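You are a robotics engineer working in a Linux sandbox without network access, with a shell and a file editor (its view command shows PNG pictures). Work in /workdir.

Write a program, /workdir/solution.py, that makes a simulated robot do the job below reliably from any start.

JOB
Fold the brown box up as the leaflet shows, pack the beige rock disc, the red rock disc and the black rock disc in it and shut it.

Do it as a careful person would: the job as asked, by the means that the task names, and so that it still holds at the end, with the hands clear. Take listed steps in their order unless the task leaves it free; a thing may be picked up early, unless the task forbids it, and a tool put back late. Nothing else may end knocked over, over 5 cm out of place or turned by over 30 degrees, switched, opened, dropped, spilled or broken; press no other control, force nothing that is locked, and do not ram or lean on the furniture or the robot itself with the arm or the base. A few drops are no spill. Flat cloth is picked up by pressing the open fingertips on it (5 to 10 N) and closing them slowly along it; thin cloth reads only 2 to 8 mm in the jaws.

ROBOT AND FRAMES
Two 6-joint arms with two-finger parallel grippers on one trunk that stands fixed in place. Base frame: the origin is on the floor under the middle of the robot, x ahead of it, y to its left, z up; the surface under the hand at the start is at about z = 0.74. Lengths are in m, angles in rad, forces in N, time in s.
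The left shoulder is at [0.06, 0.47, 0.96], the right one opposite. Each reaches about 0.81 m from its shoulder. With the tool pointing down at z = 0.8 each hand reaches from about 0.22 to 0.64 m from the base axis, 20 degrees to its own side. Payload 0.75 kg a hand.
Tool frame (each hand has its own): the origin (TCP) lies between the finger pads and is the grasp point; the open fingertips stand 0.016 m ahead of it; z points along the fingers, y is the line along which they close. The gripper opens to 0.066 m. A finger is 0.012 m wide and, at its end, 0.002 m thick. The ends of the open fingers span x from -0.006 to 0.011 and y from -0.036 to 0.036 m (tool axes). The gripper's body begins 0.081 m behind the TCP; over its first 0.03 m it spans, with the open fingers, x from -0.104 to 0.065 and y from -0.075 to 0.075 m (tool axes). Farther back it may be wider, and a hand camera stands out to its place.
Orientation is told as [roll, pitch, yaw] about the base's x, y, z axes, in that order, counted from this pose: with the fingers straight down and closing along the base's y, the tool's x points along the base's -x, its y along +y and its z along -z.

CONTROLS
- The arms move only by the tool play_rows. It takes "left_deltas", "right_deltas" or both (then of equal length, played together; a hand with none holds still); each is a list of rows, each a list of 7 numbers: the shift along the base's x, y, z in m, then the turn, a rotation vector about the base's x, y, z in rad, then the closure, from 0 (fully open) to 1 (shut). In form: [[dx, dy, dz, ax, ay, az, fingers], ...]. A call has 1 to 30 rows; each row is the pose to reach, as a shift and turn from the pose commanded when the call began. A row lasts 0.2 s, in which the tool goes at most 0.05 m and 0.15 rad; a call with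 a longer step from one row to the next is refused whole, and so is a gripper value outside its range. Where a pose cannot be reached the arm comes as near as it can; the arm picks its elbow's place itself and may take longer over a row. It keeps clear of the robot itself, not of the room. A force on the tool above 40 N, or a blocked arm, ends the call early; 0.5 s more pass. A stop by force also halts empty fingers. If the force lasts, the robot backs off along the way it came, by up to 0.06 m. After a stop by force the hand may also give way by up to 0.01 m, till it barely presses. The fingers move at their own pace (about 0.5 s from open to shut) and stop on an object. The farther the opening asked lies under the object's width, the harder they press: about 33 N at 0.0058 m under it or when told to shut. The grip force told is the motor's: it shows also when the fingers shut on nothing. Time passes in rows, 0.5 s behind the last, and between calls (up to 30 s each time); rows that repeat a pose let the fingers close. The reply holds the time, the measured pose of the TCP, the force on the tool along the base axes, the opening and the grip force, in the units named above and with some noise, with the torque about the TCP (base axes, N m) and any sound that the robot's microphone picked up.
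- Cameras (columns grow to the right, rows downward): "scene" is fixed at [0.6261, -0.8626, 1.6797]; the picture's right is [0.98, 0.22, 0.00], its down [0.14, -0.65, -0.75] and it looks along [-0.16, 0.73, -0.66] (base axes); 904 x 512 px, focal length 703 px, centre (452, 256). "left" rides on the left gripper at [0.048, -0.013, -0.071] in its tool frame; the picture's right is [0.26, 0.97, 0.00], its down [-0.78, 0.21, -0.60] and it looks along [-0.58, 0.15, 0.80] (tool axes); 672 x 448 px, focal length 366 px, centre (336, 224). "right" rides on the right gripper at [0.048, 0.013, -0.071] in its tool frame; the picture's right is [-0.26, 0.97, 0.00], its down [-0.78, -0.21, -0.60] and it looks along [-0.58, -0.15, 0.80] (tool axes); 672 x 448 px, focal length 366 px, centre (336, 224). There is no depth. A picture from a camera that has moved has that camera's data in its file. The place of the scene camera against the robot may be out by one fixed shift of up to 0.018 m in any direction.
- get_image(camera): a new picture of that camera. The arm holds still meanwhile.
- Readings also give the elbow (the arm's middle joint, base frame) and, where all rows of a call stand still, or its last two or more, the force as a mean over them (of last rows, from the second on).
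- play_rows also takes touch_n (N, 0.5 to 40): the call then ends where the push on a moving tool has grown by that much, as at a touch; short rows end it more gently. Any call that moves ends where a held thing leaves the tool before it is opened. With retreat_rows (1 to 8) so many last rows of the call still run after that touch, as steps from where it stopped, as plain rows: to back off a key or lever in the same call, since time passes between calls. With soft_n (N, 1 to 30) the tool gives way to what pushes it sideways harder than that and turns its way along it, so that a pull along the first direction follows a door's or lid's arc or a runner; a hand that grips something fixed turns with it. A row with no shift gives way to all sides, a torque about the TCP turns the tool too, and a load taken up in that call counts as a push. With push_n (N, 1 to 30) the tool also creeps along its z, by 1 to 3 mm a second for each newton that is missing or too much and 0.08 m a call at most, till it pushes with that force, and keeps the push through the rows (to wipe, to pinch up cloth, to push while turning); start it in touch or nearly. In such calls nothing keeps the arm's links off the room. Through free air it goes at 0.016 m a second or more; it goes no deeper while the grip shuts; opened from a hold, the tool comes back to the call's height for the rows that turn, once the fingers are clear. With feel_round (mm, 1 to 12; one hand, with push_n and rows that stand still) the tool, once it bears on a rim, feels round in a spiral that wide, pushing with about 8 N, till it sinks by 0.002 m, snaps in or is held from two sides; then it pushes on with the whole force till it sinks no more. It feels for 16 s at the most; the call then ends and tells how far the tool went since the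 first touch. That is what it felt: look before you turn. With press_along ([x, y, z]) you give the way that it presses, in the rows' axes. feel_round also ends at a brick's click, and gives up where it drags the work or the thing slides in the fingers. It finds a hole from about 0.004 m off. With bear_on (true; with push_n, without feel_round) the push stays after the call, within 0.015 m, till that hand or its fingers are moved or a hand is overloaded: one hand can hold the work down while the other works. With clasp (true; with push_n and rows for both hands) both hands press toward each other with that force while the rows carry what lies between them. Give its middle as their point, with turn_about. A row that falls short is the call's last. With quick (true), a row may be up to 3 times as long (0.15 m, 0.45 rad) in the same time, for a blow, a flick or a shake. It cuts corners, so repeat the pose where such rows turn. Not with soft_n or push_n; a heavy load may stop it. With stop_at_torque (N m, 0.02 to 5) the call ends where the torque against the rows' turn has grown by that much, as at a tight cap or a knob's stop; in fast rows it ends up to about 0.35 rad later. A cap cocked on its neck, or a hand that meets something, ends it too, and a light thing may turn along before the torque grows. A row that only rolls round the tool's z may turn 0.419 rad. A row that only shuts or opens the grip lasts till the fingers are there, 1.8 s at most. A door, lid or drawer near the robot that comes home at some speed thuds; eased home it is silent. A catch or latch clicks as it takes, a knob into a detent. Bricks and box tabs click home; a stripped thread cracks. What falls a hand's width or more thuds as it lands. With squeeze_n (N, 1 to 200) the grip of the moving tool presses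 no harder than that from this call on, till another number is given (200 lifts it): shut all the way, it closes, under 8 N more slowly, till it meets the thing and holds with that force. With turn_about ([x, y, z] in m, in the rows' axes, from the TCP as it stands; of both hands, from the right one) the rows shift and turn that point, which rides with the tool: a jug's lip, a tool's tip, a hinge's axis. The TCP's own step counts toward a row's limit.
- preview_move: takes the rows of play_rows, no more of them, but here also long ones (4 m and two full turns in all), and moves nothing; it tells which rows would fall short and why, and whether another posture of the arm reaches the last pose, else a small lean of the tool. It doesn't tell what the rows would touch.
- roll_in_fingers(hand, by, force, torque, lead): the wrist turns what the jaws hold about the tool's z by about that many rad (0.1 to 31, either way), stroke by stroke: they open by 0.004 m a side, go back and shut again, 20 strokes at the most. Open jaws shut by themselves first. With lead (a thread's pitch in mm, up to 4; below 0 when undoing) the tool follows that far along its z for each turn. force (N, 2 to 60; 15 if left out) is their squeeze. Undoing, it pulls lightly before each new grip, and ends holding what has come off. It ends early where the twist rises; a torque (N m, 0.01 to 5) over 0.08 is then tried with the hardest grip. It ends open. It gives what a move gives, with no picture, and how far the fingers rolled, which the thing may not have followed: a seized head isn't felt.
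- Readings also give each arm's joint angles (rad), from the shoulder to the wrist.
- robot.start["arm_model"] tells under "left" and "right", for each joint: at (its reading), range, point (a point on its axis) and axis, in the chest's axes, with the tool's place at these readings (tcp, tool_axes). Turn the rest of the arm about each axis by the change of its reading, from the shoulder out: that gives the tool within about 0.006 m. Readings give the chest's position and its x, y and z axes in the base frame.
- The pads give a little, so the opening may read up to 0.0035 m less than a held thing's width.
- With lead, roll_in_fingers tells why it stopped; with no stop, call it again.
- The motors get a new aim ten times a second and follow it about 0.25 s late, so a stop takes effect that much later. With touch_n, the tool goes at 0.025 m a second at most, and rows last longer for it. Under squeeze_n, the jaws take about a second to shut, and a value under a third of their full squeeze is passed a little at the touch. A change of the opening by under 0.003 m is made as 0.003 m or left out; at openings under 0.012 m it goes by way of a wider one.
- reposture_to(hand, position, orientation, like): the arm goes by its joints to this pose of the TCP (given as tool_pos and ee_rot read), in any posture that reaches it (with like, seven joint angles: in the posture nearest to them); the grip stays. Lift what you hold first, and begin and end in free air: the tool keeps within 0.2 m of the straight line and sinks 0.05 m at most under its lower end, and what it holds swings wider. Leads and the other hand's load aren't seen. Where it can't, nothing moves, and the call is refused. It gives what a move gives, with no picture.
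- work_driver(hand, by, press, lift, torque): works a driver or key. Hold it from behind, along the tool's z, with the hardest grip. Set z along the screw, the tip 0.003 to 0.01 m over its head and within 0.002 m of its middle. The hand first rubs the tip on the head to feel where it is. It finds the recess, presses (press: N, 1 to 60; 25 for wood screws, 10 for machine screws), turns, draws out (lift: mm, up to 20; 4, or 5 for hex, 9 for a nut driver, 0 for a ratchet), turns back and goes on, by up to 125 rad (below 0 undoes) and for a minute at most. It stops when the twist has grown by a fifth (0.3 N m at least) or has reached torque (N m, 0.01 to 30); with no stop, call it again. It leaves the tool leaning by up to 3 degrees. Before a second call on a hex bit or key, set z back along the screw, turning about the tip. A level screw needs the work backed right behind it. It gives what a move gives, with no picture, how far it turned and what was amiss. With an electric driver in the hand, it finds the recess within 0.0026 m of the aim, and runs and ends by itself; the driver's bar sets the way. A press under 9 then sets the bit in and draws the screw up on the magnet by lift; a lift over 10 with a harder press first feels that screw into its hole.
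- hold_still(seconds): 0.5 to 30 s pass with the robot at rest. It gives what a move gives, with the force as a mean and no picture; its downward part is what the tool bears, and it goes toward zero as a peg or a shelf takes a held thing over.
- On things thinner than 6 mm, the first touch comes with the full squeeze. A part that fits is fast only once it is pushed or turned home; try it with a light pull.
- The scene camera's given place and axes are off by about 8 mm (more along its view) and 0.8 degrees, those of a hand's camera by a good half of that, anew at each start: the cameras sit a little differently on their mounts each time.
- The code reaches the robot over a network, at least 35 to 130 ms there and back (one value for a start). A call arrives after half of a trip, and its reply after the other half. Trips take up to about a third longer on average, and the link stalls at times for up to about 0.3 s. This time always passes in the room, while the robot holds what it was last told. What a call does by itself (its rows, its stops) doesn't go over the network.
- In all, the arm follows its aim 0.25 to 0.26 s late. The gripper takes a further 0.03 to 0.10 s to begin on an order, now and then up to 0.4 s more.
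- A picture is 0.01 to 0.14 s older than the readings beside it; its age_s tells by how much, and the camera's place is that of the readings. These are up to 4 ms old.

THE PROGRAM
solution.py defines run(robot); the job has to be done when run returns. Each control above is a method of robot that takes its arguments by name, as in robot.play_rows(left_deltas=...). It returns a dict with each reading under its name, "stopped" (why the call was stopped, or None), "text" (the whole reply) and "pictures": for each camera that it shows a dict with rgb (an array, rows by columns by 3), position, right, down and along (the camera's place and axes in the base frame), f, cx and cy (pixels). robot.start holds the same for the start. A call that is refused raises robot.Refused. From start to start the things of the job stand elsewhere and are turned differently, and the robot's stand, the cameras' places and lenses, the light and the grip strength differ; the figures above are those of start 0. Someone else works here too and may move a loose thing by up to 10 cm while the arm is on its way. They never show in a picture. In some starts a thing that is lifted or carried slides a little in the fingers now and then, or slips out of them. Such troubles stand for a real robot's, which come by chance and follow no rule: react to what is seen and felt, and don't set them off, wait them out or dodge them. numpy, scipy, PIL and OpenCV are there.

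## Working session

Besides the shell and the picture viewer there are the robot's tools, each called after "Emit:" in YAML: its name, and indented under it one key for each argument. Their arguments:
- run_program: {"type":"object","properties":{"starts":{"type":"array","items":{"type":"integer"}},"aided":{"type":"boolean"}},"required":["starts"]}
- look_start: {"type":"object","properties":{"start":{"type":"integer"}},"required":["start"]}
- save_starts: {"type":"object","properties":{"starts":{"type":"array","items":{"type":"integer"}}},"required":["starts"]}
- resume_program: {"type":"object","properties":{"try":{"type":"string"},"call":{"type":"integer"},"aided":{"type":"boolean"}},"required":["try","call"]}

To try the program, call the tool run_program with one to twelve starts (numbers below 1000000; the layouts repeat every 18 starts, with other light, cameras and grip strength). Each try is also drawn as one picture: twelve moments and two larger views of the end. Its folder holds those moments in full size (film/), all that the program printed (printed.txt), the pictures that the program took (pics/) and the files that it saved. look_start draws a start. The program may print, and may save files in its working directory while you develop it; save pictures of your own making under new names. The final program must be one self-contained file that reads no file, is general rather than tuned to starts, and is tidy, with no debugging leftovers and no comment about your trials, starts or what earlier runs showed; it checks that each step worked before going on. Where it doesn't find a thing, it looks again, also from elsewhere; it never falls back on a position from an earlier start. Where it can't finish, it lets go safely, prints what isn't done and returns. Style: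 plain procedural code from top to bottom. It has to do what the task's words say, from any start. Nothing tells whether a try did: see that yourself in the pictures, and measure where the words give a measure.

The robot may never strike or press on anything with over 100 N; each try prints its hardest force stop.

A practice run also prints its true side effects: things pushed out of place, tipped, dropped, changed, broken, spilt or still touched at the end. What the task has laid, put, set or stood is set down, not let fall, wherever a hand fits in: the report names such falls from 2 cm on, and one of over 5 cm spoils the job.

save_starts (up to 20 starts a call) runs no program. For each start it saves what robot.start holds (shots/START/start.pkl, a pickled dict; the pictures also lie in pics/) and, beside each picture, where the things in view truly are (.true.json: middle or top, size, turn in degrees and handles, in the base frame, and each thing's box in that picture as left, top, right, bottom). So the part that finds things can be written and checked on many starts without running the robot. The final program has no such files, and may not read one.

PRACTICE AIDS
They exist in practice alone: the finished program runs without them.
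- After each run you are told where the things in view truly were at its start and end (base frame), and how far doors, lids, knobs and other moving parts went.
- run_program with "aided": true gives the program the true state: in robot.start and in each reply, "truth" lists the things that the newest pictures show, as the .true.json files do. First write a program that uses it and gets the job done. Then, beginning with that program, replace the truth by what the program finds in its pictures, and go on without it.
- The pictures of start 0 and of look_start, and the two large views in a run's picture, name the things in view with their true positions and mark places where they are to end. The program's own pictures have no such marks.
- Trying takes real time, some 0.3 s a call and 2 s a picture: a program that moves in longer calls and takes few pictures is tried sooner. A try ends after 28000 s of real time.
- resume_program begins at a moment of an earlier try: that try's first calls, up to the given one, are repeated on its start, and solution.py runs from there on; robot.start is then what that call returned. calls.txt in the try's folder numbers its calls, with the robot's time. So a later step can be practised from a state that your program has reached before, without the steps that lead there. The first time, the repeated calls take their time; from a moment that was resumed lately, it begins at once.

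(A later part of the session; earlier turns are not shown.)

```bash
cd /workdir && cat src/5_move.py src/6_fold.py
```

```text
# ---------------------------------------------------------------- moving

def call(name, **arguments):
    reply = getattr(S['robot'], name)(**arguments)
    if name != 'get_image':
        S['reading'] = reply
        S['clicks'] += ''.join(re.findall('heard:.*', reply['text'])).count('click')
    return reply


def row(pose, width=None, push=None, finger=0.):
    """A pose with the jaws' opening (mm) and a push (N; downward, or a vector in the box frame) of a fingertip."""
    return pose[0], pose[1], width, -UP * push if np.isscalar(push) else push, finger


def command_for(hand, pose, push=None, finger=0.):
    """What to command so that the soft, sticking joints really take a pose and push there."""
    q, limit = inverse(hand, pose)
    if limit < 0 or abs(q - inverse(hand, S['aim'][hand])[0]).max() > 1.2:
        raise Trouble(f'a pose is out of the {hand} arm\'s reach')
    bent = q.copy()
    if push is not None:
        p, R, points, directions = forward(hand, q)
        bent += np.cross(directions, p + R @ (TIP + [0, finger * 1e-3, 0]) - points) @ box_axes() @ push / STIFFNESS
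    S['sense'][hand] = np.clip(S['sense'][hand] + (bent - S['bent'][hand]) / 0.003, -1, 1)
    S['bent'][hand], S['aim'][hand] = bent, pose
    return forward(hand, bent - S['calibration'][hand][:6] - sag(hand, q) + S['bias'][hand] + FRICTION * S['sense'][hand])[:2]


def take_stock(hand):
    """Plans on from where the hand is."""
    S['aim'][hand], S['bent'][hand] = tool(hand), joints(hand) + S['calibration'][hand][:6]


def lose_commands():
    """Any stop sets the commanded poses of both hands to where they are."""
    for hand in HANDS:
        S['command'][hand] = forward(hand, joints(hand) - sag(hand, joints(hand)))[:2]
        S['adrift'].add(hand)


def closure(hand):
    return float(np.clip(1 - S['width'][hand] / OPEN, 0, 1))


def anchor(hand):
    """After a stop the commanded pose is known only roughly; this sets it anew. The hand has to be in free air."""
    p, R = S['command'][hand]
    call('reposture_to', hand=hand, position=p.tolist(), orientation=Rotation.from_matrix(R @ DOWN).as_euler('xyz').tolist(),
         like=np.insert(inverse(hand, (p, R))[0], 2, 0).tolist())
    S['adrift'].discard(hand)


def drive(paths, squeeze=None):
    """Plays a list of poses or rows for each hand, together."""
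    plan, options = [{} for _ in range(max(map(len, paths.values())))], {'squeeze_n': squeeze} if squeeze else {}
    for hand, path in paths.items():
        for k, goals in enumerate(plan):
            p, R, width, push, finger = (*path[min(k, len(path) - 1)], None, None, 0.)[:5]
            S['width'][hand] = S['width'][hand] if width is None else width
            goals[hand] = command_for(hand, (p, R), push, finger), closure(hand)
    while plan:
        rows, reached, last = {hand: [] for hand in plan[0]}, [], dict(S['command'])
        for k, goals in enumerate(plan):
            n = max(len(between(last[hand], goals[hand][0], 0.048, 0.145)) for hand in rows)
            reached += [k] * (n - 1) + [k + 1]
            for hand, (goal, fingers) in goals.items():
                rows[hand] += [(pose, fingers) for pose in between(last[hand], goal, 1, 10, n)]
                last[hand] = goal
        reply = call('play_rows', **options, **{hand + '_deltas': [
            [*(p - S['command'][hand][0]).tolist(), *to_rotvec(R @ S['command'][hand][1].T).tolist(), fingers]
            for (p, R), fingers in rows[hand][:30]] for hand in rows})
        options, played = {}, min(len(reached), 30)
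        if reply['stopped']:
            kept = {hand: (S['command'][hand], closure(hand)) for hand in HANDS}
            lose_commands()
            if 'left the tool' not in reply['stopped']:
                raise Trouble(reply['stopped'])
            played = int(re.search(r'row (\d+)', reply['stopped']).group(1))
            plan = [{**kept, **goals} for goals in plan[reached[played - 1]:] or plan[-1:] * 2]
        elif 'out of reach' in reply['text']:
            lose_commands()
            raise Trouble('an arm fell short')
        else:
            S['command'].update({hand: rows[hand][played - 1][0] for hand in rows})
            plan = plan[reached[played - 1]:]


def move(hand, pose, step=12, width=None):
    """Goes straight to a pose, so many mm in a row."""
    drive({hand: [row(p, width) for p in between(S['aim'][hand], pose, step * 1e-3) + [pose]]})


def raised(pose, high):
    return np.r_[pose[0][:2], max(pose[0][2], TABLE + high * 1e-3)], pose[1]


def route(hand, pose, high):
    """The way to a pose: up to a height (mm), across as the joints go, and down."""
    a, b = raised(S['aim'][hand], high), raised(pose, high)
    qa, qb = inverse(hand, a)[0], inverse(hand, b)[0]
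    n = int(max(np.linalg.norm(b[0] - a[0]) / 0.04, abs(qb - qa).max() / 0.14)) + 1
    across = [raised(forward(hand, qa + (qb - qa) * k / n)[:2], (a[0][2] + (b[0][2] - a[0][2]) * k / n - TABLE) * 1e3)
              for k in range(1, n)]
    return between(S['aim'][hand], a, 0.03) + across + [b] + between(b, pose, 0.025) + [pose]


def reachable_route(hand, pose, high):
    """The way to a pose, lowered where the arm would not reach so high."""
    return max((route(hand, pose, max(high - less, min(high, 100))) for less in range(0, 101, 20)),
               key=lambda path: min(0.03, *(inverse(hand, p)[1] for p in path)))


def joint_error(hand):
    return np.clip(inverse(hand, S['aim'][hand])[0] - S['calibration'][hand][:6] - joints(hand), -0.02, 0.02)


def learn(hand, error):
    S['bias'][hand] = np.clip(S['bias'][hand] + error, -0.018, 0.018)


def travel(hand, pose, width=None, high=90):
    """Takes the empty hand to a pose in free air, and learns from how well it got there."""
    if hand in S['adrift']:
        move(hand, raised(S['aim'][hand], high), 25)
        anchor(hand)
    learn(hand, -0.3 * S['bias'][hand])
    drive({hand: [row(p, width if k > 2 else None) for k, p in enumerate(reachable_route(hand, pose, high))]}, 200)
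    learn(hand, 0.5 * joint_error(hand))


def trim(hand):
    """Takes out what is left of the error of a hand that touches nothing."""
    for _ in range(3):
        if np.linalg.norm(tool(hand)[0] - S['aim'][hand][0]) < 0.0012:
            break
        error, sense = joint_error(hand), S['sense'][hand]
        S['sense'][hand] = np.where(abs(error) > 0.002, np.sign(error), sense)
        learn(hand, 0.7 * np.where(S['sense'][hand] * sense > 0, error, 0.5 * error))
        drive({hand: [S['aim'][hand]] * 2})


def choose(hand, options, poses, cost=lambda *option: 0):
    """The option whose poses leave the arm the most room."""
    rated = []
    for option in options:
        path = poses(*option)
        q = np.array([inverse(hand, pose)[0] for pose in path])
        least = min(min(room(hand, pose) for pose in path), 1) - 2 * (abs(np.diff(q, axis=0)) > 2).any()
        if least >= 0:
            rated.append((3 * least - cost(*option) - 0.05 * abs(q[:, 5]).max(), option))
    if not rated:
        raise Trouble(f'the {hand} arm has no room to work here')
    return max(rated)[1]


def press(hand, pose, force, finger=0.):
    drive({hand: between(S['aim'][hand], pose, 0.004) + [row(pose, None, force * k, finger) for k in (0.3, 0.6, 1, 1)]})


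def grip(hand, force):
    """Shuts the jaws where they are; returns what they read."""
    drive({hand: [row(S['aim'][hand], 0)] * 4}, force)
    return opening(hand)


def lift(hand, by=80, width=None):
    """Stops pushing, opens the jaws if a width is given, and goes up."""
    pose = S['aim'][hand]
    release = [pose] * 2 + [row(pose, width)] * (0 if width is None else 3)
    drive({hand: release + between(pose, shifted(pose, UP * by * 1e-3), 0.016)})


def park(hand):
    """Takes an empty hand away from the box."""
    if S['aim'][hand][0][2] < TABLE + 0.05:
        lift(hand)
    if np.linalg.norm(S['aim'][hand][0] - PARK[hand][0]) > 0.03 or hand in S['adrift']:
        travel(hand, PARK[hand], OPEN, box_height() + 45)


def wait(seconds):
    call('hold_still', seconds=seconds)


# ---------------------------------------------------------------- holding and shifting the box

def astride(point, outward, tilt, finger, s, psi):
    """Pose with a fingertip on a point and the jaws closing in the upright plane along outward.

    The hand leans inward by tilt and sideways by psi; s tells which finger is the outer one.
    """
    outward = np.array(outward, float)
    across = outward * cos(tilt) + UP * sin(tilt)
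    return at(point, turn(across, np.radians(psi)) @ axes(outward * sin(tilt) - UP * cos(tilt), s * across), s * finger)


def at_side(side, out, y, z, tilt, finger, s, psi):
    """The same across a side wall's hinge, so far outside it."""
    return astride([-SIDE[side] * (96.5 + out), y, z], [-SIDE[side], 0, 0], tilt, finger, s, psi)


def either_way(leans):
    return [(s, psi) for s in (1, -1) for psi in leans]


def swung(pose, y, angle):
    """A pose turned about the line along X that lies on the table at y."""
    Q, point = turn(box_axes()[:, 0], np.radians(angle)), from_box([0, y, 0])
    return point + Q @ (pose[0] - point), Q @ pose[1]


def riding(pose, place):
    """The poses of a hand that takes the box along to another place."""
    n = int(np.linalg.norm((place - S['place']) * [1, 1, 0.15]) / 0.008) + 2
    stops = [S['place'] + (place - S['place']) * k for k in np.linspace(0, 1, n)]
    return [(from_box(to_box(pose[0]), stop), box_axes(stop) @ box_axes().T @ pose[1]) for stop in stops]


def hold(hand, point, leans, width, force):
    """Holds the card down on the table with both fingertips, leaning by the first (azimuth, tilt) that leaves room."""
    def pose(s, k, up=0):
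        return at([*point, CARD + up], axes(lean(*leans[k]), s * heading(leans[k][0] + 90)))

    way = choose(hand, either_way(range(len(leans))), lambda s, k: [pose(s, k), pose(s, k, 50)], lambda s, k: 0.2 * k)
    travel(hand, pose(*way, 12), width, 75)
    trim(hand)
    press(hand, pose(*way), force)


def carry(place):
    """Takes a standing side wall with the left hand and slides the box to a place; the hand keeps hold."""
    def pose(side, s, psi, r=21):
        angle = S['folds'][side]
        return at_side(side, r * cos(angle), 0, HALF + 1 + r * sin(angle), angle - 90, 0, s, psi)

    high = max(box_height() + 35, 90)
    way = choose('left', [(side, *way) for side in HANDS if S['folds'][side] > 50 for way in either_way(range(-30, 31, 10))],
                 lambda *way: [raised(pose(*way, 60), high - 40), pose(*way, 60)] + riding(pose(*way), place)[::2],
                 lambda side, s, psi: 0.02 * abs(psi) + (side == 'right') + 0.2 * max(15 - clearance([pose(side, s, psi)]), 0))
    travel('left', pose(*way, 60), 30, high)
    move('left', pose(*way))
    if not 0.8 < grip('left', 30) < 9:
        raise Trouble('the side wall is not in the jaws')
    path = riding(pose(*way), place)
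    drive({'left': path + path[-1:]})
    S['place'] = place


def drag(place):
    """Slides the flat blank to a place, with the left hand's fingertips pressed on its base. That cannot turn it."""
    def pose(azimuth, tilt, s, up=0):
        return at([0, 30, CARD + up], axes(lean(azimuth, tilt), s * heading(azimuth + 90)))

    way = choose('left', [(azimuth, tilt, s) for azimuth in range(0, 360, 45) for tilt in (0, 20) for s in (1, -1)],
                 lambda *way: [pose(*way, 50)] + riding(pose(*way), place)[::3], lambda azimuth, tilt, s: 0.02 * tilt)
    travel('left', pose(*way, 12), OPEN)
    trim('left')
    press('left', pose(*way), 14)
    path, push = riding(pose(*way), place), 14 * (0.4 * unit(to_box(from_box([0, 0, 0], place))) - UP)
    drive({'left': [row(stop, None, push) for stop in path + path[-1:]] + [row(path[-1], None, 10)] * 2})
    S['place'] = place


def holding(hand):
    return tip(hand)[2] < 20


def settle(work):
    """Brings the box to where the arms can do a piece of work."""
    for _ in range(3):
        place = work_place(work)
        if np.allclose(place, S['place']):
            return
        park('right')
        if has_handle():
            carry(place)
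            lift('left', 70, 30)
        else:
            drag(place)
            lift('left', 70)
        look()


def pin_corner():
    """Sees to it that the right hand holds the flat blank where the left can raise its left side."""
    if not holding('right') or spare('first side', S['place'])[0] < 0:
        settle('first side')
    if not holding('right'):
        hold('right', (100, -75), [(140, 30), (120, 30), (100, 35), (140, 20), (120, 20), (105, 45)], 44, 14)


def pin_blank():
    """Sees to it that the right hand holds the blank where the left can work on it."""
    if not holding('right') or spare('ears', S['place'])[0] < 0:
        settle('ears')
    if not holding('right'):
        park('left')
        hold('right', (15, -125), [(115, 48)], 50, 12)


# ---------------------------------------------------------------- side walls and ears

SIDE_HEIGHT = 43.3
# At the left, near the shoulder, the joints' friction adds much to the reading that the force stop goes by.
BITE_PUSH = {'left': (18, 18, 16), 'right': (19, 24, 24)}


def side_edge(angle):
    """The outer corner of a side wall's edge: how far outside its hinge, and how high over the base."""
    return np.array([SIDE_HEIGHT * cos(angle) + HALF * sin(angle), SIDE_HEIGHT * sin(angle) - HALF * cos(angle) - HALF])


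def biting(side, tilt, width, s, psi, up=0):
    """Pose with the inner fingertip on the base, so placed that the open jaws span the side wall's edge."""
    inside = min(61 - side_edge(S['folds'][side])[0], 47)
    return at_side(side, -inside - 1, 0, CARD + 3 * abs(sin(psi)) + up, tilt, -width / 2 - 1 - (tilt > 0), s, psi)


def bite_stroke(start, inside):
    """Wall angle, lean and opening along a bite. The edge clings to the outer pad; a steep wall is then pushed over."""
    stroke, height = [], max(side_edge(start)[1], 0)
    for angle in np.arange(start, 140, 0.5):
        edge = side_edge(angle) + [inside, 0]
        tilt = np.degrees(np.arctan2(edge[1], edge[0]) - np.arcsin(min(1, height / np.linalg.norm(edge))))
        if start > 36:
            tilt = np.clip(tilt, 37 * (angle - start) / (105 - start), 37)
        if tilt > 37:
            break
        width = edge @ [cos(tilt), sin(tilt)] if angle < 90 + tilt else (
            (inside * sin(angle) + HALF * cos(angle) + HALF) / sin(angle - tilt))
        stroke.append((angle, tilt, width))
    keys = stroke[:1]
    for key in stroke[1:-1]:
        if key[1] - keys[-1][1] > min(2.6, 0.8 + 0.4 * len(keys)) or keys[-1][2] - key[2] > 1.5:
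            keys.append(key)
    return keys + stroke[-1:]


def bite_side(side, harder):
    """With one fingertip standing on the base, the other pad takes the wall's edge and rocks it further up.

    At a flat wall both fingertips rub as the jaws close, so they close harder then, and the arm pushes inward as well.
< truncated lines 344-401 >
...({'left': [pose(start, s, psi, out) for out in (13, 7)] + [pose(a, s, psi) for a, in blend([[start], [136]], 5.5)]
           + [row(pose(136 + 15 * k, s, psi), None, force * k, s * OPEN / 2) for k in (0.25, 0.5, 0.75, 1, 1)]})
    wait(10)
    drive({'left': [pose(a, s, psi) for a in np.linspace(151, 100, 7)] + [pose(100, s, psi, 12, up) for up in (5, 25, 50)]})
    look({side: 90, side + ' front ear': -20, side + ' back ear': -20})


def roll_ear(side, end):
    """Takes an ear by its faces and rolls it in as far as the finger between it and the wall allows."""
    name, sx, sy = f'{side} {end} ear', -SIDE[side], 1 if end == 'back' else -1
    start, wall = S['folds'][name], S['folds'][side]

    def pose(angle, s, slant, up=0):
        R, t = folded({side: np.interp(angle, [0, 40], [wall, 87]), name: angle})[name]
        Q = folded({side: 88, name: angle})[name][0]
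        return at(R @ [sx * 120.5, sy * 89.3, 0] + t + UP * up, axes(Q @ [-sx * cos(slant), sy * sin(slant), 0], s * Q[:, 2]))

    way = choose('left', either_way((-10, 0, 10, 20)),
                 lambda *way: [pose(start, *way, 40)] + [pose(a, *way) for a in np.linspace(start, 158, 7)],
                 lambda s, slant: 0.017 * abs(slant))
    travel('left', pose(start, *way, 35), 36)
    trim('left')
    move('left', pose(start, *way))
    if 0.8 < grip('left', 16) < 9:
        drive({'left': [pose(a, *way) for a, in blend([[start], [158], [158]], 8)]})
        wait(2)
        drive({'left': [pose(a, *way) for a, in blend([[158], [84]], 8)]})
        start = 82
    lift('left', 60, 24)
    look({name: start})


def tuck_ear(side, end, goal):
    """With one finger outside the wall, the other draws the rolled ear on, nearly flat against the wall."""
    name, sy = f'{side} {end} ear', 1 if end == 'back' else -1

    def jaws(y, inner, outer, s, psi, z=19):
        return row(at_side(side, inner, sy * (58.3 + y), z, 0, (inner - outer) / 2, s, psi), outer - inner)

    keys = [(16 + 48 * cos(S['folds'][name] - 6) / sin(S['folds'][name] - 6), -35, 15), (2, -35, 14), (-10, -35, 11),
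            (-20, -31, 5), (-30, -23, 2), (-35, 42 * sin(goal) / cos(goal) - HALF, HALF)]
    back = [(-35, -18, 2), (-35, -26, 3), (-35, -34, 4), (-36, -42, 5), (-38, -49, 6), (-40, -55, 8)]
    way = choose('left', either_way(range(-15, 16, 5)),
                 lambda *way: [jaws(*keys[k], *way, z) for k in (0, 1, -1) for z in (19, 60)], lambda s, psi: 0.03 * abs(psi))
    travel('left', jaws(*keys[0], *way, 55)[:2], 50, 70)
    trim('left')
    drive({'left': [jaws(*keys[0], *way, z) for z in (42, 30)] + [jaws(*key, *way) for key in blend(keys + keys[-1:] * 5, 7)]
           + [jaws(*key, *way) for key in back] + [jaws(*back[-1], *way, z) for z in (19, 30, 45, 60, 80)]})
    look({name: 88})


def fold_sides():
    look({side: S['folds'][side] for side in HANDS})
    stand_side('left', pin_corner)
    park('right')
    stand_side('right', pin_blank)
    for side in HANDS:
        for force in (15, 19, 23):
            if S['folds'][side] < 87:
                stand_side(side, pin_blank)
                pin_blank()
                crease_side(side, force)
        if S['folds'][side] < 84:
            raise Trouble(f'the {side} side does not stay up')


def fold_ears():
    for end in ('back', 'front'):
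        for side in HANDS:
            name, goal = f'{side} {end} ear', 168 if end == 'back' else 164
            for _ in range(5):
                if S['folds'][name] < 84:
                    pin_blank()
                if S['folds'][name] < 60:
                    roll_ear(side, end)
                elif S['folds'][name] < 84:
                    tuck_ear(side, end, goal)
                    goal = min(goal + 3, 172)
            if S['folds'][name] < 80:
                raise Trouble(f'the {name} does not stay in')
    lift('right')


# ---------------------------------------------------------------- the front wall

def front_jaws(y, z, tilt, width, force=0, x=22):
    """Row for the right hand across the front wall, told by its lower, outer fingertip."""
    return row(astride([x, y, z], [0, 1, 0], tilt, -width / 2, 1, 27), width, force)


def front_stroke(keys, squeeze=None):
    drive({'right': [front_jaws(*key) for key in blend([(*key, 0)[:5] for key in keys + keys[-1:]], [4, 4, 2.5, 6, 6])]}, squeeze)


def raise_front():
    """The left hand tips the box up for one finger of the right to get under its front, which that then lifts."""
    carry(work_place('front'))
    look(free=False)
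    grasp = S['aim']['left']
    tipping = [shifted(swung(grasp, 252, -5 * k), UP * 0.004 * k) for k in (0, 0.25, 0.5, 0.75, 1)]
    drive({'left': tipping + tipping[-1:]})
    travel('right', front_jaws(-180, 16, 50, 60)[:2], 60)
    trim('right')
    front_stroke([(-180, 16, 50, 60), (-165, 12, 50, 60), (-145, 9, 50, 60)], 20)
    drive({'left': tipping[::-1] + tipping[:1]})
    lift('left', 70, 30)
    look()
    hold_floor()
    front_stroke([(-146, 7, 50, 60), (-143, 14, 50, 56), (-135, 28, 50, 45), (-125, 41, 48, 35), (-113, 53, 45, 26),
                  (-99, 63, 42, 26), (-84, 70, 40, 26), (-70, 73, 38, 26), (-90, 66, 42, 26), (-112, 52, 45, 26),
                  (-135, 36, 45, 26), (-150, 25, 45, 26), (-172, 38, 45, 26), (-190, 30, 45, 26)])
    look({'front': 30, 'top': 0, 'inner': 0}, False)
    if S['folds']['front'] < 20:
        raise Trouble('the front did not come up')


def hold_floor():
    hold('left', (-10, 24), [(-80, 25)], 34, 14 - min(S['tries'], 3))


def front_way():
    """The keys that take the inner wall down: if it is still flat, if it has sprung open again, or if it stands."""
    rolled = S['folds']['top'] + S['folds']['inner']
    if rolled < 45:
        return [(-190, 30, 45, 26), (-170, 20, 45, 0), (-140, 18, 47, 0), (-127, 30, 47, 0), (-130, 33.5, 46, 20),
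                (-143, 21, 45, 55), (-133, 23, 45, 62), (-117, 26, 45, 64), (-100, 26, 45, 64), (-86, 23, 45, 64),
                (-75, 20, 43, 62), (-66.5, 12, 44, 59), (-62.8, 11, 38, 53), (-62.8, 11, 25, 45), (-62.8, 11, 14.5, 36)]
    if rolled < 150:
        return [(-130, 26, 45, 64), (-84, 26, 45, 64), (-66, 26, 45, 56), (-63, 21, 40, 46), (-63, 16, 25, 38),
                (-62.8, 11, 14.5, 34)]
    return [(-80, 62, 2, 56), (-80, 14, 2, 56)]


def roll_front():
    """One finger rolls the inner wall over the raised front, while the other stands the front up."""
    front_stroke(front_way() + [(-62.8, 11, 6.5, 26)], 12)
    if S['folds']['top'] + S['folds']['inner'] < 45:
        wait(5)
        front_stroke([(-62.8, 11, 6.5, 26), (-67, 12, 2, 38, 3)], 200)
        front_stroke([(-67, 12, 2, 38, 3), (-67, 4, 0, 38, 10), (-62.5, 4, 0, 29, 6), (-62.5, 4, 0, 14, 4)])
    else:
        front_stroke([(-62.8, 11, 6.5, 26), (-62.8, 9, 2, 18)])
        front_stroke([(-62.8, 9, 2, 18), (-62.5, 7, 0, 11), (-62.5, 7, 0, 11), (-62.5, 4, 0, 14, 4)], 200)


def click_front():
    """Squeezes the inner wall's foot against the front, and draws it down until its tabs click into their slots.

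    The hand pulls outward and a little upward as it squeezes, so that the tabs slide over the base.
    """
    front_stroke([(-62.5, 4, 0, 14, 4), (-58, 4, 0, 0, 2)] + [(-60.5, 5, 0, 0, -3)] * 2, 200)
    for force in (14, 16, 18, 20, 15):
        front_stroke([(-64.5, 5, 0, 17)] * 2 + [(-64.5, 14, 0, 17, -3), (-60, 12, 0, 0, -3)] + [(-60.5, 12, 0, 0, -3)] * 3, 200)
        if S['clicks'] < 2 and 6 < opening('right') < 13:
            front_stroke([(-60, 12, 0, 0)] * 2 + [(-60, 6, 0, 0, force)] * 2, force)
        if S['clicks'] >= 2:
            break
    front_stroke([(-64, 9, 0, 14), (-80, 9, 0, 60), (-80, 9, 0, 60), (-80, 60, 0, 60)], 200)
    if S['clicks'] < 2:
        raise Trouble('the tabs did not click')


def fold_front():
    if S['clicks'] < 2:
        if S['folds']['front'] < 20:
            raise_front()
        else:
            settle('front')
            hold_floor()
            travel('right', front_jaws(*front_way()[0])[:2], 56)
            trim('right')
        roll_front()
        click_front()
        park('left')
    S['folds'].update(dict.fromkeys(['left', 'right', 'left front ear', 'right front ear', 'front', 'top', 'inner'], 90))
    S['loose'] = []
    look(free=False)
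    travel('right', front_jaws(-57, 58, 0, 0)[:2], 0, 60)
    trim('right')
    press('right', front_jaws(-57, 46, 0, 0)[:2], 15)
    lift('right', 20)


# ---------------------------------------------------------------- back wall, lid wings and flap

def on_wing(side, s, slant, back, lid, wing, up=0):
    name, sx = side + ' wing', -SIDE[side]
    z = np.array([-sx * sin(slant), -cos(slant), 0])
    return on_panel(name, {'back': back, 'lid': lid, name: wing}, np.array([sx * 109, 183, 0]) - z * up, z, [0, 0, s])


def roll_wing(side, s, slant, back, lid, start, goal):
    """Rolls a wing that is in the left hand's jaws, and lets it go."""
    rest = 0.55 * (goal - 11)
    drive({'left': [on_wing(side, s, slant, back, lid, a) for a, in blend([[start], [goal], [goal]], 7)]})
    wait(3)
    drive({'left': [on_wing(side, s, slant, back, lid, a) for a, in blend([[goal], [rest], [rest]], 8)]})
    drive({'left': [row(on_wing(side, s, slant, back, lid, rest, up), 24) for up in (0, 0, 0, 10, 25, 45, 70, 90)]})
    look({side + ' wing': rest, 'back': back - 2, 'lid': lid - 8})


def take_front():
    travel('right', front_jaws(-72, 58, 0, 28)[:2], 28, 60)
    trim('right')
    move('right', front_jaws(-72, 12, 0, 28)[:2])
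    if not 6 < grip('right', 25) < 12:
        raise Trouble('the front wall is not in the jaws')


def raise_lid():
    """Tips the box forward to get at the left wing, and by it folds the back wall and the lid; then rolls the wing."""
    bends = [(45, 0), (91, 0), (40, 65), (45, 30)]
    s, = choose('left', [(1,), (-1,)], lambda s: [swung(on_wing('left', s, 25, 0, 0, 0, up), -62.8, 45) for up in (45, 0)]
                + [on_wing('left', s, 25, *key) for key in blend([(*b, 0) for b in bends] + [(45, 30, 135), (45, 30, 65)], 10)])
    grasp, flat = tool('right'), on_wing('left', s, 25, 0, 0, 0)
    drive({'right': [swung(grasp, -62.8, a) for a, in blend([[0], [45], [45]], 4)]})
    travel('left', swung(on_wing('left', s, 25, 0, 0, 0, 45), -62.8, 45), 46, 250)
    trim('left')
    move('left', swung(flat, -62.8, 45))
    caught = 0.8 < grip('left', 25) < 9
    tilts = [a for a, in blend([[45], [0], [0]], 3)]
    lowering = {'right': [swung(grasp, -62.8, a) for a in tilts] + [row(grasp, None, force) for force in (5, 10)]}
    if not caught:
        drive({'left': [row(swung(on_wing('left', s, 25, 0, 0, 0, up), -62.8, 45), 46) for up in (0, 0, 0, 20, 45)]})
        drive(lowering)
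        raise Trouble('the left wing is not in the jaws')
    drive({**lowering, 'left': [swung(on_wing('left', s, 25, 45 - a, 0, 0), -62.8, a) for a in tilts]})
    for a, b, seconds in zip(bends, bends[1:], (4, 3, 0.5)):
        drive({'left': [on_wing('left', s, 25, *key, 0) for key in blend([a, b, b], 5)]})
        wait(seconds)
    roll_wing('left', s, 25, *bends[-1], 0, 135)


def take_wing(side):
    slant, goal = (25, 135) if side == 'left' else (10, 120)
    folds = S['folds']['back'], S['folds']['lid']
    start = S['folds'][side + ' wing']
    s, = choose('left', [(1,), (-1,)], lambda s: [on_wing(side, s, slant, *folds, *key)
                                                  for key in blend([(start, 50), (start, 0), (goal, 0), (65, 0), (65, 90)], 15)])
    travel('left', on_wing(side, s, slant, *folds, start, 45), 40, 185)
    trim('left')
    move('left', on_wing(side, s, slant, *folds, start))
    if not 0.8 < grip('left', 25) < 9:
        raise Trouble(f'the {side} wing is not in the jaws')
    roll_wing(side, s, slant, *folds, start, goal)


def tuck_wing(side, goal):
    """With one finger behind the lid, the other draws the rolled wing on, nearly flat against the lid."""
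    name, sx = side + ' wing', -SIDE[side]

    def jaws(x, inner, outer, s, psi, up=0):
        return row(on_panel('lid', S['folds'], [sx * (92.6 + x), 182 + up, (inner + outer) / 2],
                            [sx * sin(psi), -cos(psi), 0], [0, 0, s]), inner - outer)

    keys = [(20 + 34 * cos(S['folds'][name] - 5), 22, -14), (4, 25, -11), (-6, 25, -6), (-15, 22, -3), (-23, 15, -HALF),
            (-26, HALF - 31 * sin(goal) / cos(goal), -HALF)]
    back = [(-25, 12, -2), (-26, 20, -3), (-28, 30, -5), (-30, 42, -10)]
    way = choose('left', either_way(range(-10, 11, 5)),
                 lambda *way: [jaws(*key, *way, up) for key in (keys[0], keys[-1], back[-1]) for up in (0, 85)],
                 lambda s, psi: 0.03 * abs(psi))
    travel('left', jaws(*keys[0], *way, 40)[:2], 36, 185)
    trim('left')
    drive({'left': [jaws(*keys[0], *way, up) for up in (25, 10)] + [jaws(*key, *way) for key in blend(keys + keys[-1:] * 8, 5)]
           + [jaws(*key, *way) for key in back] + [jaws(*back[-1], *way, up) for up in (0, 15, 35, 60, 85)]})
    look({name: 90})


def fold_wing(side):
    name, goal = side + ' wing', 168
    for _ in range(5):
        if S['folds'][name] < 45:
            take_wing(side)
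        elif S['folds'][name] < 84:
            tuck_wing(side, goal)
            goal = 171
    if S['folds'][name] < 82:
        raise Trouble(f'the {name} does not stay in')


def roll_flap(goal):
    """Rolls the flap only so far that it will still spring against the front wall, which keeps the lid shut."""
    start = S['folds']['back'], S['folds']['lid'], S['folds']['flap']

    def pose(s, back, lid, flap, r=18):
        return on_panel('flap', {'back': back, 'lid': lid, 'flap': flap}, [-10, 218 + r, 0], [sin(15), -cos(15), 0], [0, 0, s])

    end = 24, 20, 0.55 * (goal - 14)
    keys = blend([start, (8, 3, 60), (8, 3, goal), (8, 3, goal), end, end], 5.5)
    s, = choose('left', [(1,), (-1,)], lambda s: [pose(s, *start, 63)] + [pose(s, *key) for key in keys] + [pose(s, *end, 68)])
    travel('left', pose(s, *start, 63), 40, 200)
    trim('left')
    move('left', pose(s, *start))
    if not 0.8 < grip('left', 25) < 9:
        raise Trouble('the flap is not in the jaws')
    drive({'left': [pose(s, *key) for key in keys] + [row(pose(s, *end, r), 26) for r in (18, 18, 18, 28, 43, 68)]})
    look({'back': 18, 'lid': 22, 'flap': end[2]})


def fold_back():
    if S['folds']['left wing'] < 84:
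        settle('front')
        take_front()
        if S['folds']['back'] + S['folds']['lid'] < 25:
            raise_lid()
        else:
            drive({'right': [row(S['aim']['right'], None, force) for force in (5, 10)]})
        fold_wing('left')
        lift('right', 70, 30)
        look()


def fold_lid():
    settle('lid')
    park('left')
    hold('right', (30, 4), [(112, 31)], 64, 20)
    fold_wing('right')
    for goal in (130, 135, 140):
        if S['folds']['flap'] < 52:
            roll_flap(goal)
    if S['folds']['flap'] < 52:
        raise Trouble('the flap does not stay bent')
    lift('right')
    park('left')
```

```bash
cd /workdir && cat src/7_pack.py
```

```text
# ---------------------------------------------------------------- packing and shutting

DISCS = ('beige', 'red', 'black')
SEATS = np.array([(-48, 22), (48, 22), (0, 12), (-55, -12), (55, -12), (0, -15)])


def on_disc(foot, azimuth, tilt, s, up=0):
    """Pose in which the jaws take a disc low down by its rim, or so many mm above that."""
    R = axes(lean(azimuth, tilt), s * heading(azimuth + 90))
    return foot + (UP * (3 + 4 * sin(tilt) + up) + heading(azimuth) * 6 * sin(tilt) / cos(tilt)) * 1e-3 - R @ TIP, R


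def in_box(foot):
    return (abs(to_box(foot)[:2]) < [96, 61]).all()


def find_disc(colour):
    """Looks for a disc with the scene camera, then from above the box and the table; notes all the discs that show."""
    for point in (None, from_box([0, 0, 0]), [0.5, -0.1, TABLE], [0.35, -0.1, TABLE], [0.55, 0.1, TABLE]):
        if point is not None:
            overlook('right', np.array(point), 0.3)
        pic = picture('scene' if point is None else 'right')
        feet = {name: foot for name in DISCS if (foot := spot_disc(pic, name)) is not None}
        S['discs'].update(feet)
        if colour in feet:
            return


def pack_disc(colour, distance):
    """Looks at a disc again from a distance, takes it and sets it down in the box.

    If that fails, its place is no longer known.
    """
    def taking(tilt, s, azimuth, veer, up=0):
        return on_disc(foot, outward + veer, tilt, s, up)

    def laying(tilt, s, azimuth, veer, up=0):
        return on_disc(from_box([*seat, CARD]), np.degrees(S['place'][2]) + azimuth, tilt, s, up)

    def viewing(*way):
        return shifted(taking(*way, 5), -distance * taking(*way)[1][:, 2])

    def to_others(points, radii, enough):
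        return min([enough] + [(np.linalg.norm(points - other, axis=-1) - radii).min() for other in S['discs'].values()])

    def cost(tilt, s, azimuth, veer):
        free = to_others(on_hand(taking(tilt, s, azimuth, veer), BALLS) - UP * 0.009, BALLS[:, 3], 0.03)
        return 0.02 * tilt + 0.005 * abs(azimuth - 90) + 0.01 * abs(veer) - 100 * free

    def held():
        return 36 < opening('right') < 45

    foot = S['discs'].pop(colour)
    outward = np.degrees(np.arctan2(foot[1] + JOINT_POINTS[1, 1], foot[0] - JOINT_POINTS[1, 0]))
    seat = max(SEATS, key=lambda seat: to_others(from_box([*seat, CARD]), 0, 0.046))
    way = choose('right', product(range(15, 51, 5), (1, -1), (90, 100, 110), range(-60, 61, 20)),
                 lambda *way: [viewing(*way), taking(*way), taking(*way, 70), laying(*way, 70), laying(*way)], cost)
    travel('right', viewing(*way), 64, 85)
    seen = spot_disc(picture('right'), colour)
    if seen is None or np.linalg.norm(seen - foot) > 0.025:
        return park('right')
    foot = seen
    move('right', taking(*way, 25))
    move('right', taking(*way), 10)
    grip('right', 28)
    if held():
        drive({'right': route('right', laying(*way, 55), 80)})
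        learn('right', 0.5 * joint_error('right'))
    if held():
        look(free=False)
        move('right', laying(*way, 55))
        move('right', laying(*way, -1), 7)
    if held():
        S['discs'][colour] = from_box([*seat, CARD])
    lift('right', max(75 - tip('right')[2], 0), min(opening('right') + 9, OPEN))
    if colour not in S['discs']:
        park('right')


def pack():
    for colour in DISCS:
        for distance in (0.055, 0.055, 0.07, 0.085, 0.06, 0.1):
            find_disc(colour)
            if colour not in S['discs']:
                raise Trouble(f'the {colour} disc is not to be seen')
            if in_box(S['discs'][colour]):
                break
            pack_disc(colour, distance)
        else:
            raise Trouble(f'the {colour} disc cannot be packed')


def on_lid(s, back, lid, tilt, short, off=0):
    """Pose with the fingertips on the outside of the lid, so many mm short of its front edge."""
    R, t = folded({'back': back, 'lid': lid})['lid']
    point = R @ [-25, 218 - short, -HALF - off] + t + np.array([0, cos(tilt), sin(tilt)]) * np.clip((180 - back - lid) / 5, 0, 4)
    return at(point, axes(lean(90, tilt), [s, 0, 0]))


def reach_lid(keys):
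    """Brings the left hand behind the lid and takes that along the keys; returns which way round the hand is."""
    s, = choose('left', [(1,), (-1,)], lambda s: [on_lid(s, *key) for key in keys[::2]],
                lambda s: 0.5 * (box_axes()[:, 1] @ on_lid(s, *keys[-1])[1][:, 0] > 0))
    travel('left', shifted(on_lid(s, *keys[0]), box_axes() @ [0, 0.04, 0.02]), 50, 150)
    move('left', on_lid(s, *keys[0]))
    drive({'left': [on_lid(s, *key) for key in keys]})
    return s


def tuck_flap(back, lid):
    """The left hand draws the lid over; the right holds the box, then turns the flap in so that it passes the rim."""
    def at_rim(s, y, z, tilt=25):
        return at([45, y, z], axes(lean(90, tilt), [s, 0, 0]))

    r, = choose('right', [(1,), (-1,)], lambda s: [at_rim(s, -55, z, 35) for z in (47, 77)],
                lambda s: 0.5 * (at_rim(s, -55, 47, 35)[1][2, 0] > 0))
    travel('right', at_rim(r, -55, 59, 35), 50, 80)
    trim('right')
    press('right', at_rim(r, -55, 47, 35), 10)
    bent = min(lid + 12, 56)
    s = reach_lid(blend([(back, lid, -40, 30, 12), (min(back + 15, 80), bent, -40, 30, 3), (80, bent - 2, -30, 27, 0),
                         (90, bent, -22, 22, 0), (90, max(bent, 43), -22, 20, 0), (90, 56, -25, 22, 0), (90, 56, -25, 22, 0)], 3))
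    drive({'right': [S['aim']['right']] * 2 + [at_rim(r, *key) for key in ((-60, 53, 34), (-72, 57, 33), (-84, 60, 30))]})
    drive({'left': [row(on_lid(s, 90, *key), None, 1) for key in blend([(56, -25, 22), (61, -40, 24), (61, -40, 24)], 2)],
           'right': [at_rim(r, -84, 60, tilt) for tilt in (29, 28, 27, 26, 25)]})
    learn('right', 0.5 * joint_error('right'))
    way_in = blend([(-84, 60), (-66, 57), (-52, 53), (-52, 53)], 3)
    for high, deep in ((61, -52), (57, -49), (53, -46)):
        drive({'right': [row(at_rim(r, *key), None, np.array([0, 4, 0])) for key in way_in + [(deep, 53)] * 4],
               'left': [row(on_lid(s, 90, high, -40, 24), None, 1)]})
        drive({'left': [row(on_lid(s, 90, a, -40, 26), None, np.array([0, -1.5, -3])) for a, in blend([[high], [77], [77]], 2)]})
        if tool('left')[0][2] < S['aim']['left'][0][2] + 0.007:
            break
        way_in = [(deep, 53)] * 3
    else:
        raise Trouble('the flap does not pass the rim')
    drive({'right': [at_rim(r, *key) for key in ((-57, 54), (-65, 56), (-80, 62), (-100, 85))]})
    return s


def shut():
    if spare('lid', S['place'])[0] < -5:
        settle('lid')
    park('left')
    back, lid = S['folds']['back'], S['folds']['lid']
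    s = tuck_flap(back, lid) if back + lid < 150 else reach_lid(blend([(back, lid, -40, 26, 12), (90, 77, -40, 26, 0)], 3))
    drive({'left': [row(on_lid(s, 90, a, -40, 26), None, 5) for a in (79, 81, 83, 85, 87, 90, 90, 90)]})
    lift('left')
    for hand in HANDS:
        park(hand)
    wait(5)
    S['folds'].update(LID_STAGES[-1])
    look(others=LID_STAGES)
    park('left')
    if S['folds']['back'] + S['folds']['lid'] < 171:
        raise Trouble('the lid did not stay shut')


# ---------------------------------------------------------------- the job

def find_blank():
    """Looks for the flat blank with the scene camera, then with the left hand's: there first, then over the table.

    Its outline is nearly the same both ways round; its front is the end that lies toward the robot.
    """
    yaws = range(-134, 46, 2)
    for place in [search_box(picture('scene'), yaws)[1], *np.array([(0.35, 0.15, 0), (0.5, 0.3, 0), (0.45, -0.05, 0)])]:
        S['place'] = place
        overlook('left', from_box([0, 40, 0]), 0.4)
        fit, S['place'] = search_box(picture('left'), yaws)
        if fit > 0.45:
            return
    raise Trouble('the blank is not to be seen')


def survey():
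    """Finds the flat blank, and uses it as a pattern to calibrate the arms and cameras."""
    for hand in HANDS:
        park(hand)
    find_blank()
    pics, chance = [], np.random.default_rng(S['tries'])
    for hand in HANDS:
        views = 0
        for _ in range(2000):
            pose = vantage(hand, from_box([0, chance.uniform(0, 100), 0]), chance.uniform(0.2, 0.32),
                           chance.uniform(-1.2, 1.2) + 0.55 - 0.35 * SIDE[hand], chance.uniform(-0.6, 0.6),
                           chance.uniform(-0.4, 0.7))
            ends = pose[0] - np.outer([0, 0.15], pose[1][:, 2])
            if pose[0][2] < TABLE + 0.08 or ends[:, 0].min() < 0.27 or to_box(ends)[:, 1].max() > 150:
                continue
            if min(min(room(hand, p) for p in between(S['aim'][hand], pose, 0.03)), room(hand, pose)) < 1:
                continue
            move(hand, pose, 35)
            learn(hand, 0.35 * joint_error(hand))
            pics.append(picture(hand))
            views += 1
            if views == 7:
                break
        park(hand)
    pics.append(picture('scene'))
    calibrate(pics)
    for hand in HANDS:
        S['aim'][hand] = forward(hand, inverse(hand, S['aim'][hand])[0] + S['calibration'][hand][:6])[:2]
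        S['bent'][hand] = inverse(hand, S['aim'][hand])[0]
    map_table(pics[-1])


def succeeds(title, action, *arguments):
    try:
        action(*arguments)
        return True
    except (Trouble, S['robot'].Refused, np.linalg.LinAlgError) as trouble:
        print(f'Trouble while {title}: {trouble}')
        return False


def let_go(hand):
    take_stock(hand)
    gripping = S['reading'][hand + '_finger_force'] > 2 or opening(hand) < 20
    drive({hand: [row(S['aim'][hand], min(opening(hand) + 16 * gripping, OPEN))] * 3}, 200)


def back_out(hand, ahead):
    take_stock(hand)
    pose = S['aim'][hand]
    if pose[0][2] < TABLE + 0.2:
        move(hand, shifted(pose, [ahead, 0, ahead] - 0.06 * pose[1][:, 2]))
    park(hand)


def withdraw():
    """Lets go of everything and takes both hands up and away."""
    wait(0.5)
    for hand in HANDS:
        succeeds('letting go', let_go, hand)
    for hand in HANDS:
        for ahead in (0, 0.02, 0.04):
            if succeeds('backing out', back_out, hand, ahead):
                break


def begin(robot):
    S.clear()
    S.update(robot=robot, reading=robot.start, clicks=0, tries=0, green={}, folds=dict.fromkeys(HINGES, 0.), adrift=set(),
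             place=np.array([0.35, 0.1, 0]), top=np.zeros(MAP_SIZE, np.uint8), things=np.zeros(MAP_SIZE, np.uint8), discs={},
             calibration={'left': np.zeros(12), 'right': np.zeros(12), 'scene': np.zeros(6)}, aim={}, bent={}, command={},
             width=dict.fromkeys(HANDS, OPEN), bias=dict.fromkeys(HANDS, np.zeros(6)), sense=dict.fromkeys(HANDS, np.zeros(6)))
    lose_commands()
    for hand in HANDS:
        take_stock(hand)


# The steps, each with the hinges that it may move and the states in which it may leave them if it is broken off.
SIDE_HINGES = [name for name in HINGES if name in HANDS or 'ear' in name]
LID_HINGES = ['back', 'lid', 'flap', 'left wing', 'right wing']
FRONT_STAGES = [{'front': a, 'top': b, 'inner': c} for a, b, c in ((30, 0, 0), (52, 35, 65), (89, 70, 107))]
BACK_STAGES = [{'back': a, 'lid': b} for a, b in ((20, 0), (45, 0), (43, 25))]
LID_STAGES = [{'back': a, 'lid': b, 'flap': c} for a, b, c in ((45, 30, 62), (55, 50, 62), (85, 68, 62), (88, 91, 87))]
STEPS = (('finding the blank', survey, [], []),
         ('folding the sides', fold_sides, SIDE_HINGES, []),
         ('folding the ears', fold_ears, SIDE_HINGES, []),
         ('folding the front wall', fold_front, SIDE_HINGES + ['front'], FRONT_STAGES),
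         ('folding the back wall', fold_back, LID_HINGES, BACK_STAGES),
         ('folding the wings and the flap', fold_lid, LID_HINGES, []),
         ('packing the discs', pack, LID_HINGES, []),
         ('shutting the box', shut, LID_HINGES, LID_STAGES))


def take_up(step, loose, stages):
    S['loose'] = loose
    if loose:
        look(free=S['tries'] > 0, others=stages if S['tries'] else [])
    step()


def run(robot):
    begin(robot)
    for index, (title, *step) in enumerate(STEPS):
        for tries in range(6):
            S['tries'] = tries
            if succeeds(title, take_up, *step):
                break
            withdraw()
        else:
            print('Not done: ' + ', '.join(undone[0] for undone in STEPS[index:]))
            return
    print('The box is folded, packed and shut.')
```

```bash
cd /workdir && grep -n "def bite_side" src/6_fold.py && sed -n '/^def bite_side/,/^def roll_ear/p' src/6_fold.py; cat dev/build.py; cat dev/quiet.py; cat dev/x5.py; cat dev/x7.py
```

```text
155:def bite_side(side, harder):
def bite_side(side, harder):
    """With one fingertip standing on the base, the other pad takes the wall's edge and rocks it further up.

    At a flat wall both fingertips rub as the jaws close, so they close harder then, and the arm pushes inward as well.
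    harder (N) is added to the squeeze.
    """
    start = S['folds'][side]
    flat, steep, reach = start < 6, start > 36, side_edge(start)[0]
    pushes = np.array(BITE_PUSH[side]) - 1.5 * min(S['tries'], 3) * (side == 'left')
    first, load, span = -3 if flat else 1, pushes[0] - 3 * flat, min(61, 47 + reach)

    def rocked(tilt, width, jaws, force, inward=0):
        return row(biting(side, tilt, min(width, OPEN), s, psi), min(jaws, OPEN), np.array([SIDE[side] * inward, 0, -force]),
                   -s * width / 2)

    s, psi = choose('left', either_way(range(-25, 26, 5)), lambda *way: [biting(side, t, 60, *way) for t in (-3, 12, 24, 37)],
                    lambda s, psi: 0.03 * abs(psi))
    travel('left', biting(side, first, OPEN, s, psi, 10 + side_edge(start)[1]), OPEN, 70)
    trim('left')
    press('left', biting(side, first, OPEN, s, psi), load, -s * OPEN / 2)
    jaws = span - (15 if flat else 8)
    drive({'left': [rocked(first, span, jaws, load)] * 6}, 13 + harder if flat else 5 + harder / 2)
    stroke = bite_stroke(start, span - reach + np.clip(opening('left') - span + (1.5 if flat else 0.7), -5, 4))
    keys = [(tilt, width, min(jaws, width - 4) if flat else width - (1.5 if steep else 6),
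             np.interp(tilt, [0, 20, 37], pushes), flat * np.interp(tilt, [8, 20], [4 + harder / 2, 0]))
            for _, tilt, width in stroke]
    onset = np.linspace((first, span, jaws, load, 0), keys[0], 4)[1:]
    drive({'left': [rocked(*key) for key in [*onset, *keys, keys[-1], keys[-1]]]}, 11 if steep else None)
    rest, slack = 0.58 * (stroke[-1][0] - 12), np.clip(opening('left') - stroke[-1][2], -6, 3) + 2
    back = [(tilt, width + slack) for angle, tilt, width in stroke[::-1] if angle > rest - 4][::2]
    drive({'left': [rocked(*keys[-1][:3], 7)] * 2 + [rocked(tilt, width, width, 7) for tilt, width in back]
           + [rocked(back[-1][0], width, width, 4) for width in back[-1][1] + np.array([4, 8, 12])]})
    lift('left', 60)
    look({side: rest})


def stand_side(side, pin):
    misses = 0
    for _ in range(10):
        start = S['folds'][side]
        if start > 58:
            return
        pin()
        bite_side(side, (0, 6, 3, 8)[misses % 4])
        misses = misses + 1 if S['folds'][side] < start + 3 else 0
    raise Trouble(f'the {side} side does not come up')


def crease_side(side, force):
    """The outer finger takes the standing wall over to the inside and presses it down there for a while."""
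    def pose(angle, s, psi, out=0, up=0):
        r = np.interp(angle, [75, 136], [28, 34])
        return at_side(side, r * cos(angle) + HALF * sin(angle) + out, 0,
                       HALF + r * sin(angle) - HALF * cos(angle) + 3 * abs(sin(psi)) + up, 0, OPEN / 2, s, psi)

    start = min(S['folds'][side], 88)
    s, psi = choose('left', either_way(range(-25, 26, 5)),
                    lambda *way: [pose(start, *way, 14, 30), pose(start, *way, 14), pose(151, *way)],
                    lambda s, psi: 0.03 * abs(psi))
    travel('left', pose(start, s, psi, 14, 10), OPEN)
    trim('left')
    drive({'left': [pose(start, s, psi, out) for out in (13, 7)] + [pose(a, s, psi) for a, in blend([[start], [136]], 5.5)]
           + [row(pose(136 + 15 * k, s, psi), None, force * k, s * OPEN / 2) for k in (0.25, 0.5, 0.75, 1, 1)]})
    wait(10)
    drive({'left': [pose(a, s, psi) for a in np.linspace(151, 100, 7)] + [pose(100, s, psi, 12, up) for up in (5, 25, 50)]})
    look({side: 90, side + ' front ear': -20, side + ' back ear': -20})


def roll_ear(side, end):
import glob,sys
src=''.join(open(f).read() for f in sorted(glob.glob('/workdir/src/[0-9]_*.py')))
open('/workdir/dev/sol.py','w').write(src)
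if len(sys.argv)>1:
    tail='' if sys.argv[1]=='final' else '\n\n'+open('/workdir/dev/tail.py').read()+'\n'+'\n'.join(sys.argv[2:])+'\n'
    open('/workdir/solution.py','w').write(src.rstrip('\n')+'\n'+tail)
import builtins
_log=open('log.txt','w')
def print(*a,**k):
    k.pop('file',None); k.pop('flush',None)
    builtins.print(*a,**k,file=_log,flush=True); t=' '.join(map(str,a))
    if t.startswith(('Trouble','TROUBLE','END','Not done','The box')): builtins.print(D['n'],t[:150])
D['resume']=('131_start316',63)
_c2=call
def call(name,**a):
    if name=='play_rows' and D['n']>=68 and len(a.get('left_deltas',[]))==20:
        rows=np.array(a['left_deltas']); print(np.round(rows*[1e3,1e3,1e3,57,57,57,66],1)[:8]); last=np.zeros(6)
        for k in range(7):
            d=np.r_[rows[k,:3]-last[:3],to_rotvec(from_rotvec(rows[k,3:6])@from_rotvec(last[3:6]).T),rows[k,6]]; last=rows[k]
            r=_c2(name,left_deltas=[d.tolist()]); note('left','k=%d ff %.1f'%(k,r['left_finger_force'])); print('         q',joints('left').round(3).tolist(), r['left_torque'])
            if r['stopped']: break
        raise Trouble('x')
    r=_c2(name,**a)
    if name=='play_rows': note('left','n=%d ff %.1f'%(len(a.get('left_deltas',[])),r['left_finger_force']))
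    return r
_cf=command_for
def command_for(hand,pose,push=None,finger=0.):
    out=_cf(hand,pose,push,finger)
    if D['n'] in (67,68) and D.setdefault('k',0)<14:
        D['k']+=1; print('     cmd',D['n'],(inverse(hand,out)[0]*1e3).round(0),S['sense'][hand],push)
    return out
def job():
    bite_side('left',0)
D['job']=job
_drive=drive
def drive(paths,squeeze=None):
    _drive(paths,squeeze)
    who=traceback.extract_stack()[-2].name
    if who in ('tuck_flap','shut','reach_lid'):
        D['truth']={}; picture('scene'); pl,f=true_state()
        print('  ',D['n'],who,[f.get(k) for k in ('back','lid','flap')],'gap %.0f'%(gap('left',tool('left'),tool('right'))*1e3),*[x for h in paths for x in (h[0],tip(h),(np.array(S['reading'][h+'_ft_force'])@box_axes()).round())])
def job():
    if D.get('to'):
        park('right'); carry(np.array(D['to'])/PLACE_UNITS); lift('left',70,30); look()
    S['loose']=LID_HINGES; shut()
D['job']=job
```

```bash
cd /workdir && ls runs/142_start420 runs/142_start420/pics | head -150; cat runs/142_start420/printed.txt; sed -n '455,520p' runs/142_start420/calls.txt | cut -c1-220
```

```text
runs/142_start420:
calls.txt
film
film.png
pics
printed.txt
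solution.py

runs/142_start420/pics:
000_left.json
000_left.png
000_right.json
000_right.png
000_scene.json
000_scene.png
008_scene.json
008_scene.png
010_left.json
010_left.png
013_left.json
013_left.png
015_left.json
015_left.png
018_left.json
018_left.png
020_left.json
020_left.png
023_left.json
023_left.png
026_left.json
026_left.png
028_left.json
028_left.png
033_right.json
033_right.png
035_right.json
035_right.png
038_right.json
038_right.png
041_right.json
041_right.png
044_right.json
044_right.png
046_right.json
046_right.png
048_right.json
048_right.png
051_scene.json
051_scene.png
052_scene.json
052_scene.png
053_left.json
053_left.png
054_scene.json
054_scene.png
055_left.json
055_left.png
056_scene.json
056_scene.png
066_scene.json
066_scene.png
067_left.json
067_left.png
068_scene.json
068_scene.png
087_scene.json
087_scene.png
088_left.json
088_left.png
099_scene.json
099_scene.png
100_left.json
100_left.png
112_scene.json
112_scene.png
113_left.json
113_left.png
124_scene.json
124_scene.png
125_left.json
125_left.png
130_scene.json
130_scene.png
139_scene.json
139_scene.png
140_left.json
140_left.png
141_scene.json
141_scene.png
157_scene.json
157_scene.png
158_left.json
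158_left.png
169_scene.json
169_scene.png
170_left.json
170_left.png
181_scene.json
181_scene.png
182_left.json
182_left.png
193_scene.json
193_scene.png
194_left.json
194_left.png
207_scene.json
207_scene.png
208_left.json
208_left.png
219_scene.json
219_scene.png
220_left.json
220_left.png
222_scene.json
222_scene.png
223_left.json
223_left.png
232_scene.json
232_scene.png
233_left.json
233_left.png
234_scene.json
234_scene.png
235_left.json
235_left.png
247_scene.json
247_scene.png
248_left.json
248_left.png
260_scene.json
260_scene.png
261_left.json
261_left.png
266_scene.json
266_scene.png
267_left.json
267_left.png
269_scene.json
269_scene.png
270_left.json
270_left.png
282_scene.json
282_scene.png
283_left.json
283_left.png
290_scene.json
290_scene.png
291_left.json
291_left.png
302_scene.json
Trouble while packing the discs: an arm fell short
Trouble while letting go: an arm fell short
Trouble while packing the discs: the black disc cannot be packed
Trouble while packing the discs: the black disc cannot be packed
Trouble while packing the discs: the black disc cannot be packed
Trouble while packing the discs: the black disc cannot be packed
Trouble while packing the discs: the black disc cannot be packed
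Not done: packing the discs, shutting the box
455 920.6 s play_rows
456 923.5 s play_rows
457 923.6 s get_image
458 926.6 s play_rows
459 926.7 s get_image
460 927.0 s get_image
461 931.5 s play_rows
462 931.6 s get_image
463 935.6 s play_rows
464 935.8 s get_image
465 940.4 s play_rows
466 940.5 s get_image
467 944.5 s play_rows
468 944.5 s get_image
469 949.1 s play_rows
470 949.2 s get_image
471 952.9 s play_rows
472 953.0 s get_image
473 957.6 s play_rows
474 957.7 s get_image
475 961.2 s play_rows
476 961.3 s get_image
477 965.9 s play_rows
478 966.0 s get_image
479 969.7 s play_rows
480 969.8 s get_image
481 974.2 s play_rows
482 974.4 s get_image
483 977.9 s play_rows
484 979.0 s hold_still
485 980.2 s play_rows
486 981.4 s play_rows
487 981.5 s get_image
488 981.7 s get_image
489 982.2 s get_image
490 986.1 s play_rows
491 986.2 s get_image
492 986.5 s get_image
493 988.1 s play_rows
494 988.2 s get_image
495 988.5 s get_image
496 993.0 s play_rows
497 993.1 s get_image
498 997.0 s play_rows
499 997.1 s get_image
500 1001.7 s play_rows
501 1001.8 s get_image
502 1005.7 s play_rows
503 1005.8 s get_image
504 1010.3 s play_rows
505 1010.4 s get_image
506 1014.1 s play_rows
507 1014.3 s get_image
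508 1018.9 s play_rows
509 1019.0 s get_image
510 1022.5 s play_rows
511 1022.6 s get_image
512 1027.2 s play_rows
513 1027.3 s get_image
514 1031.0 s play_rows
515 1031.1 s get_image
516 1035.5 s play_rows
517 1035.6 s get_image
518 1039.1 s play_rows
519 1040.2 s hold_still
520 1041.4 s play_rows
```

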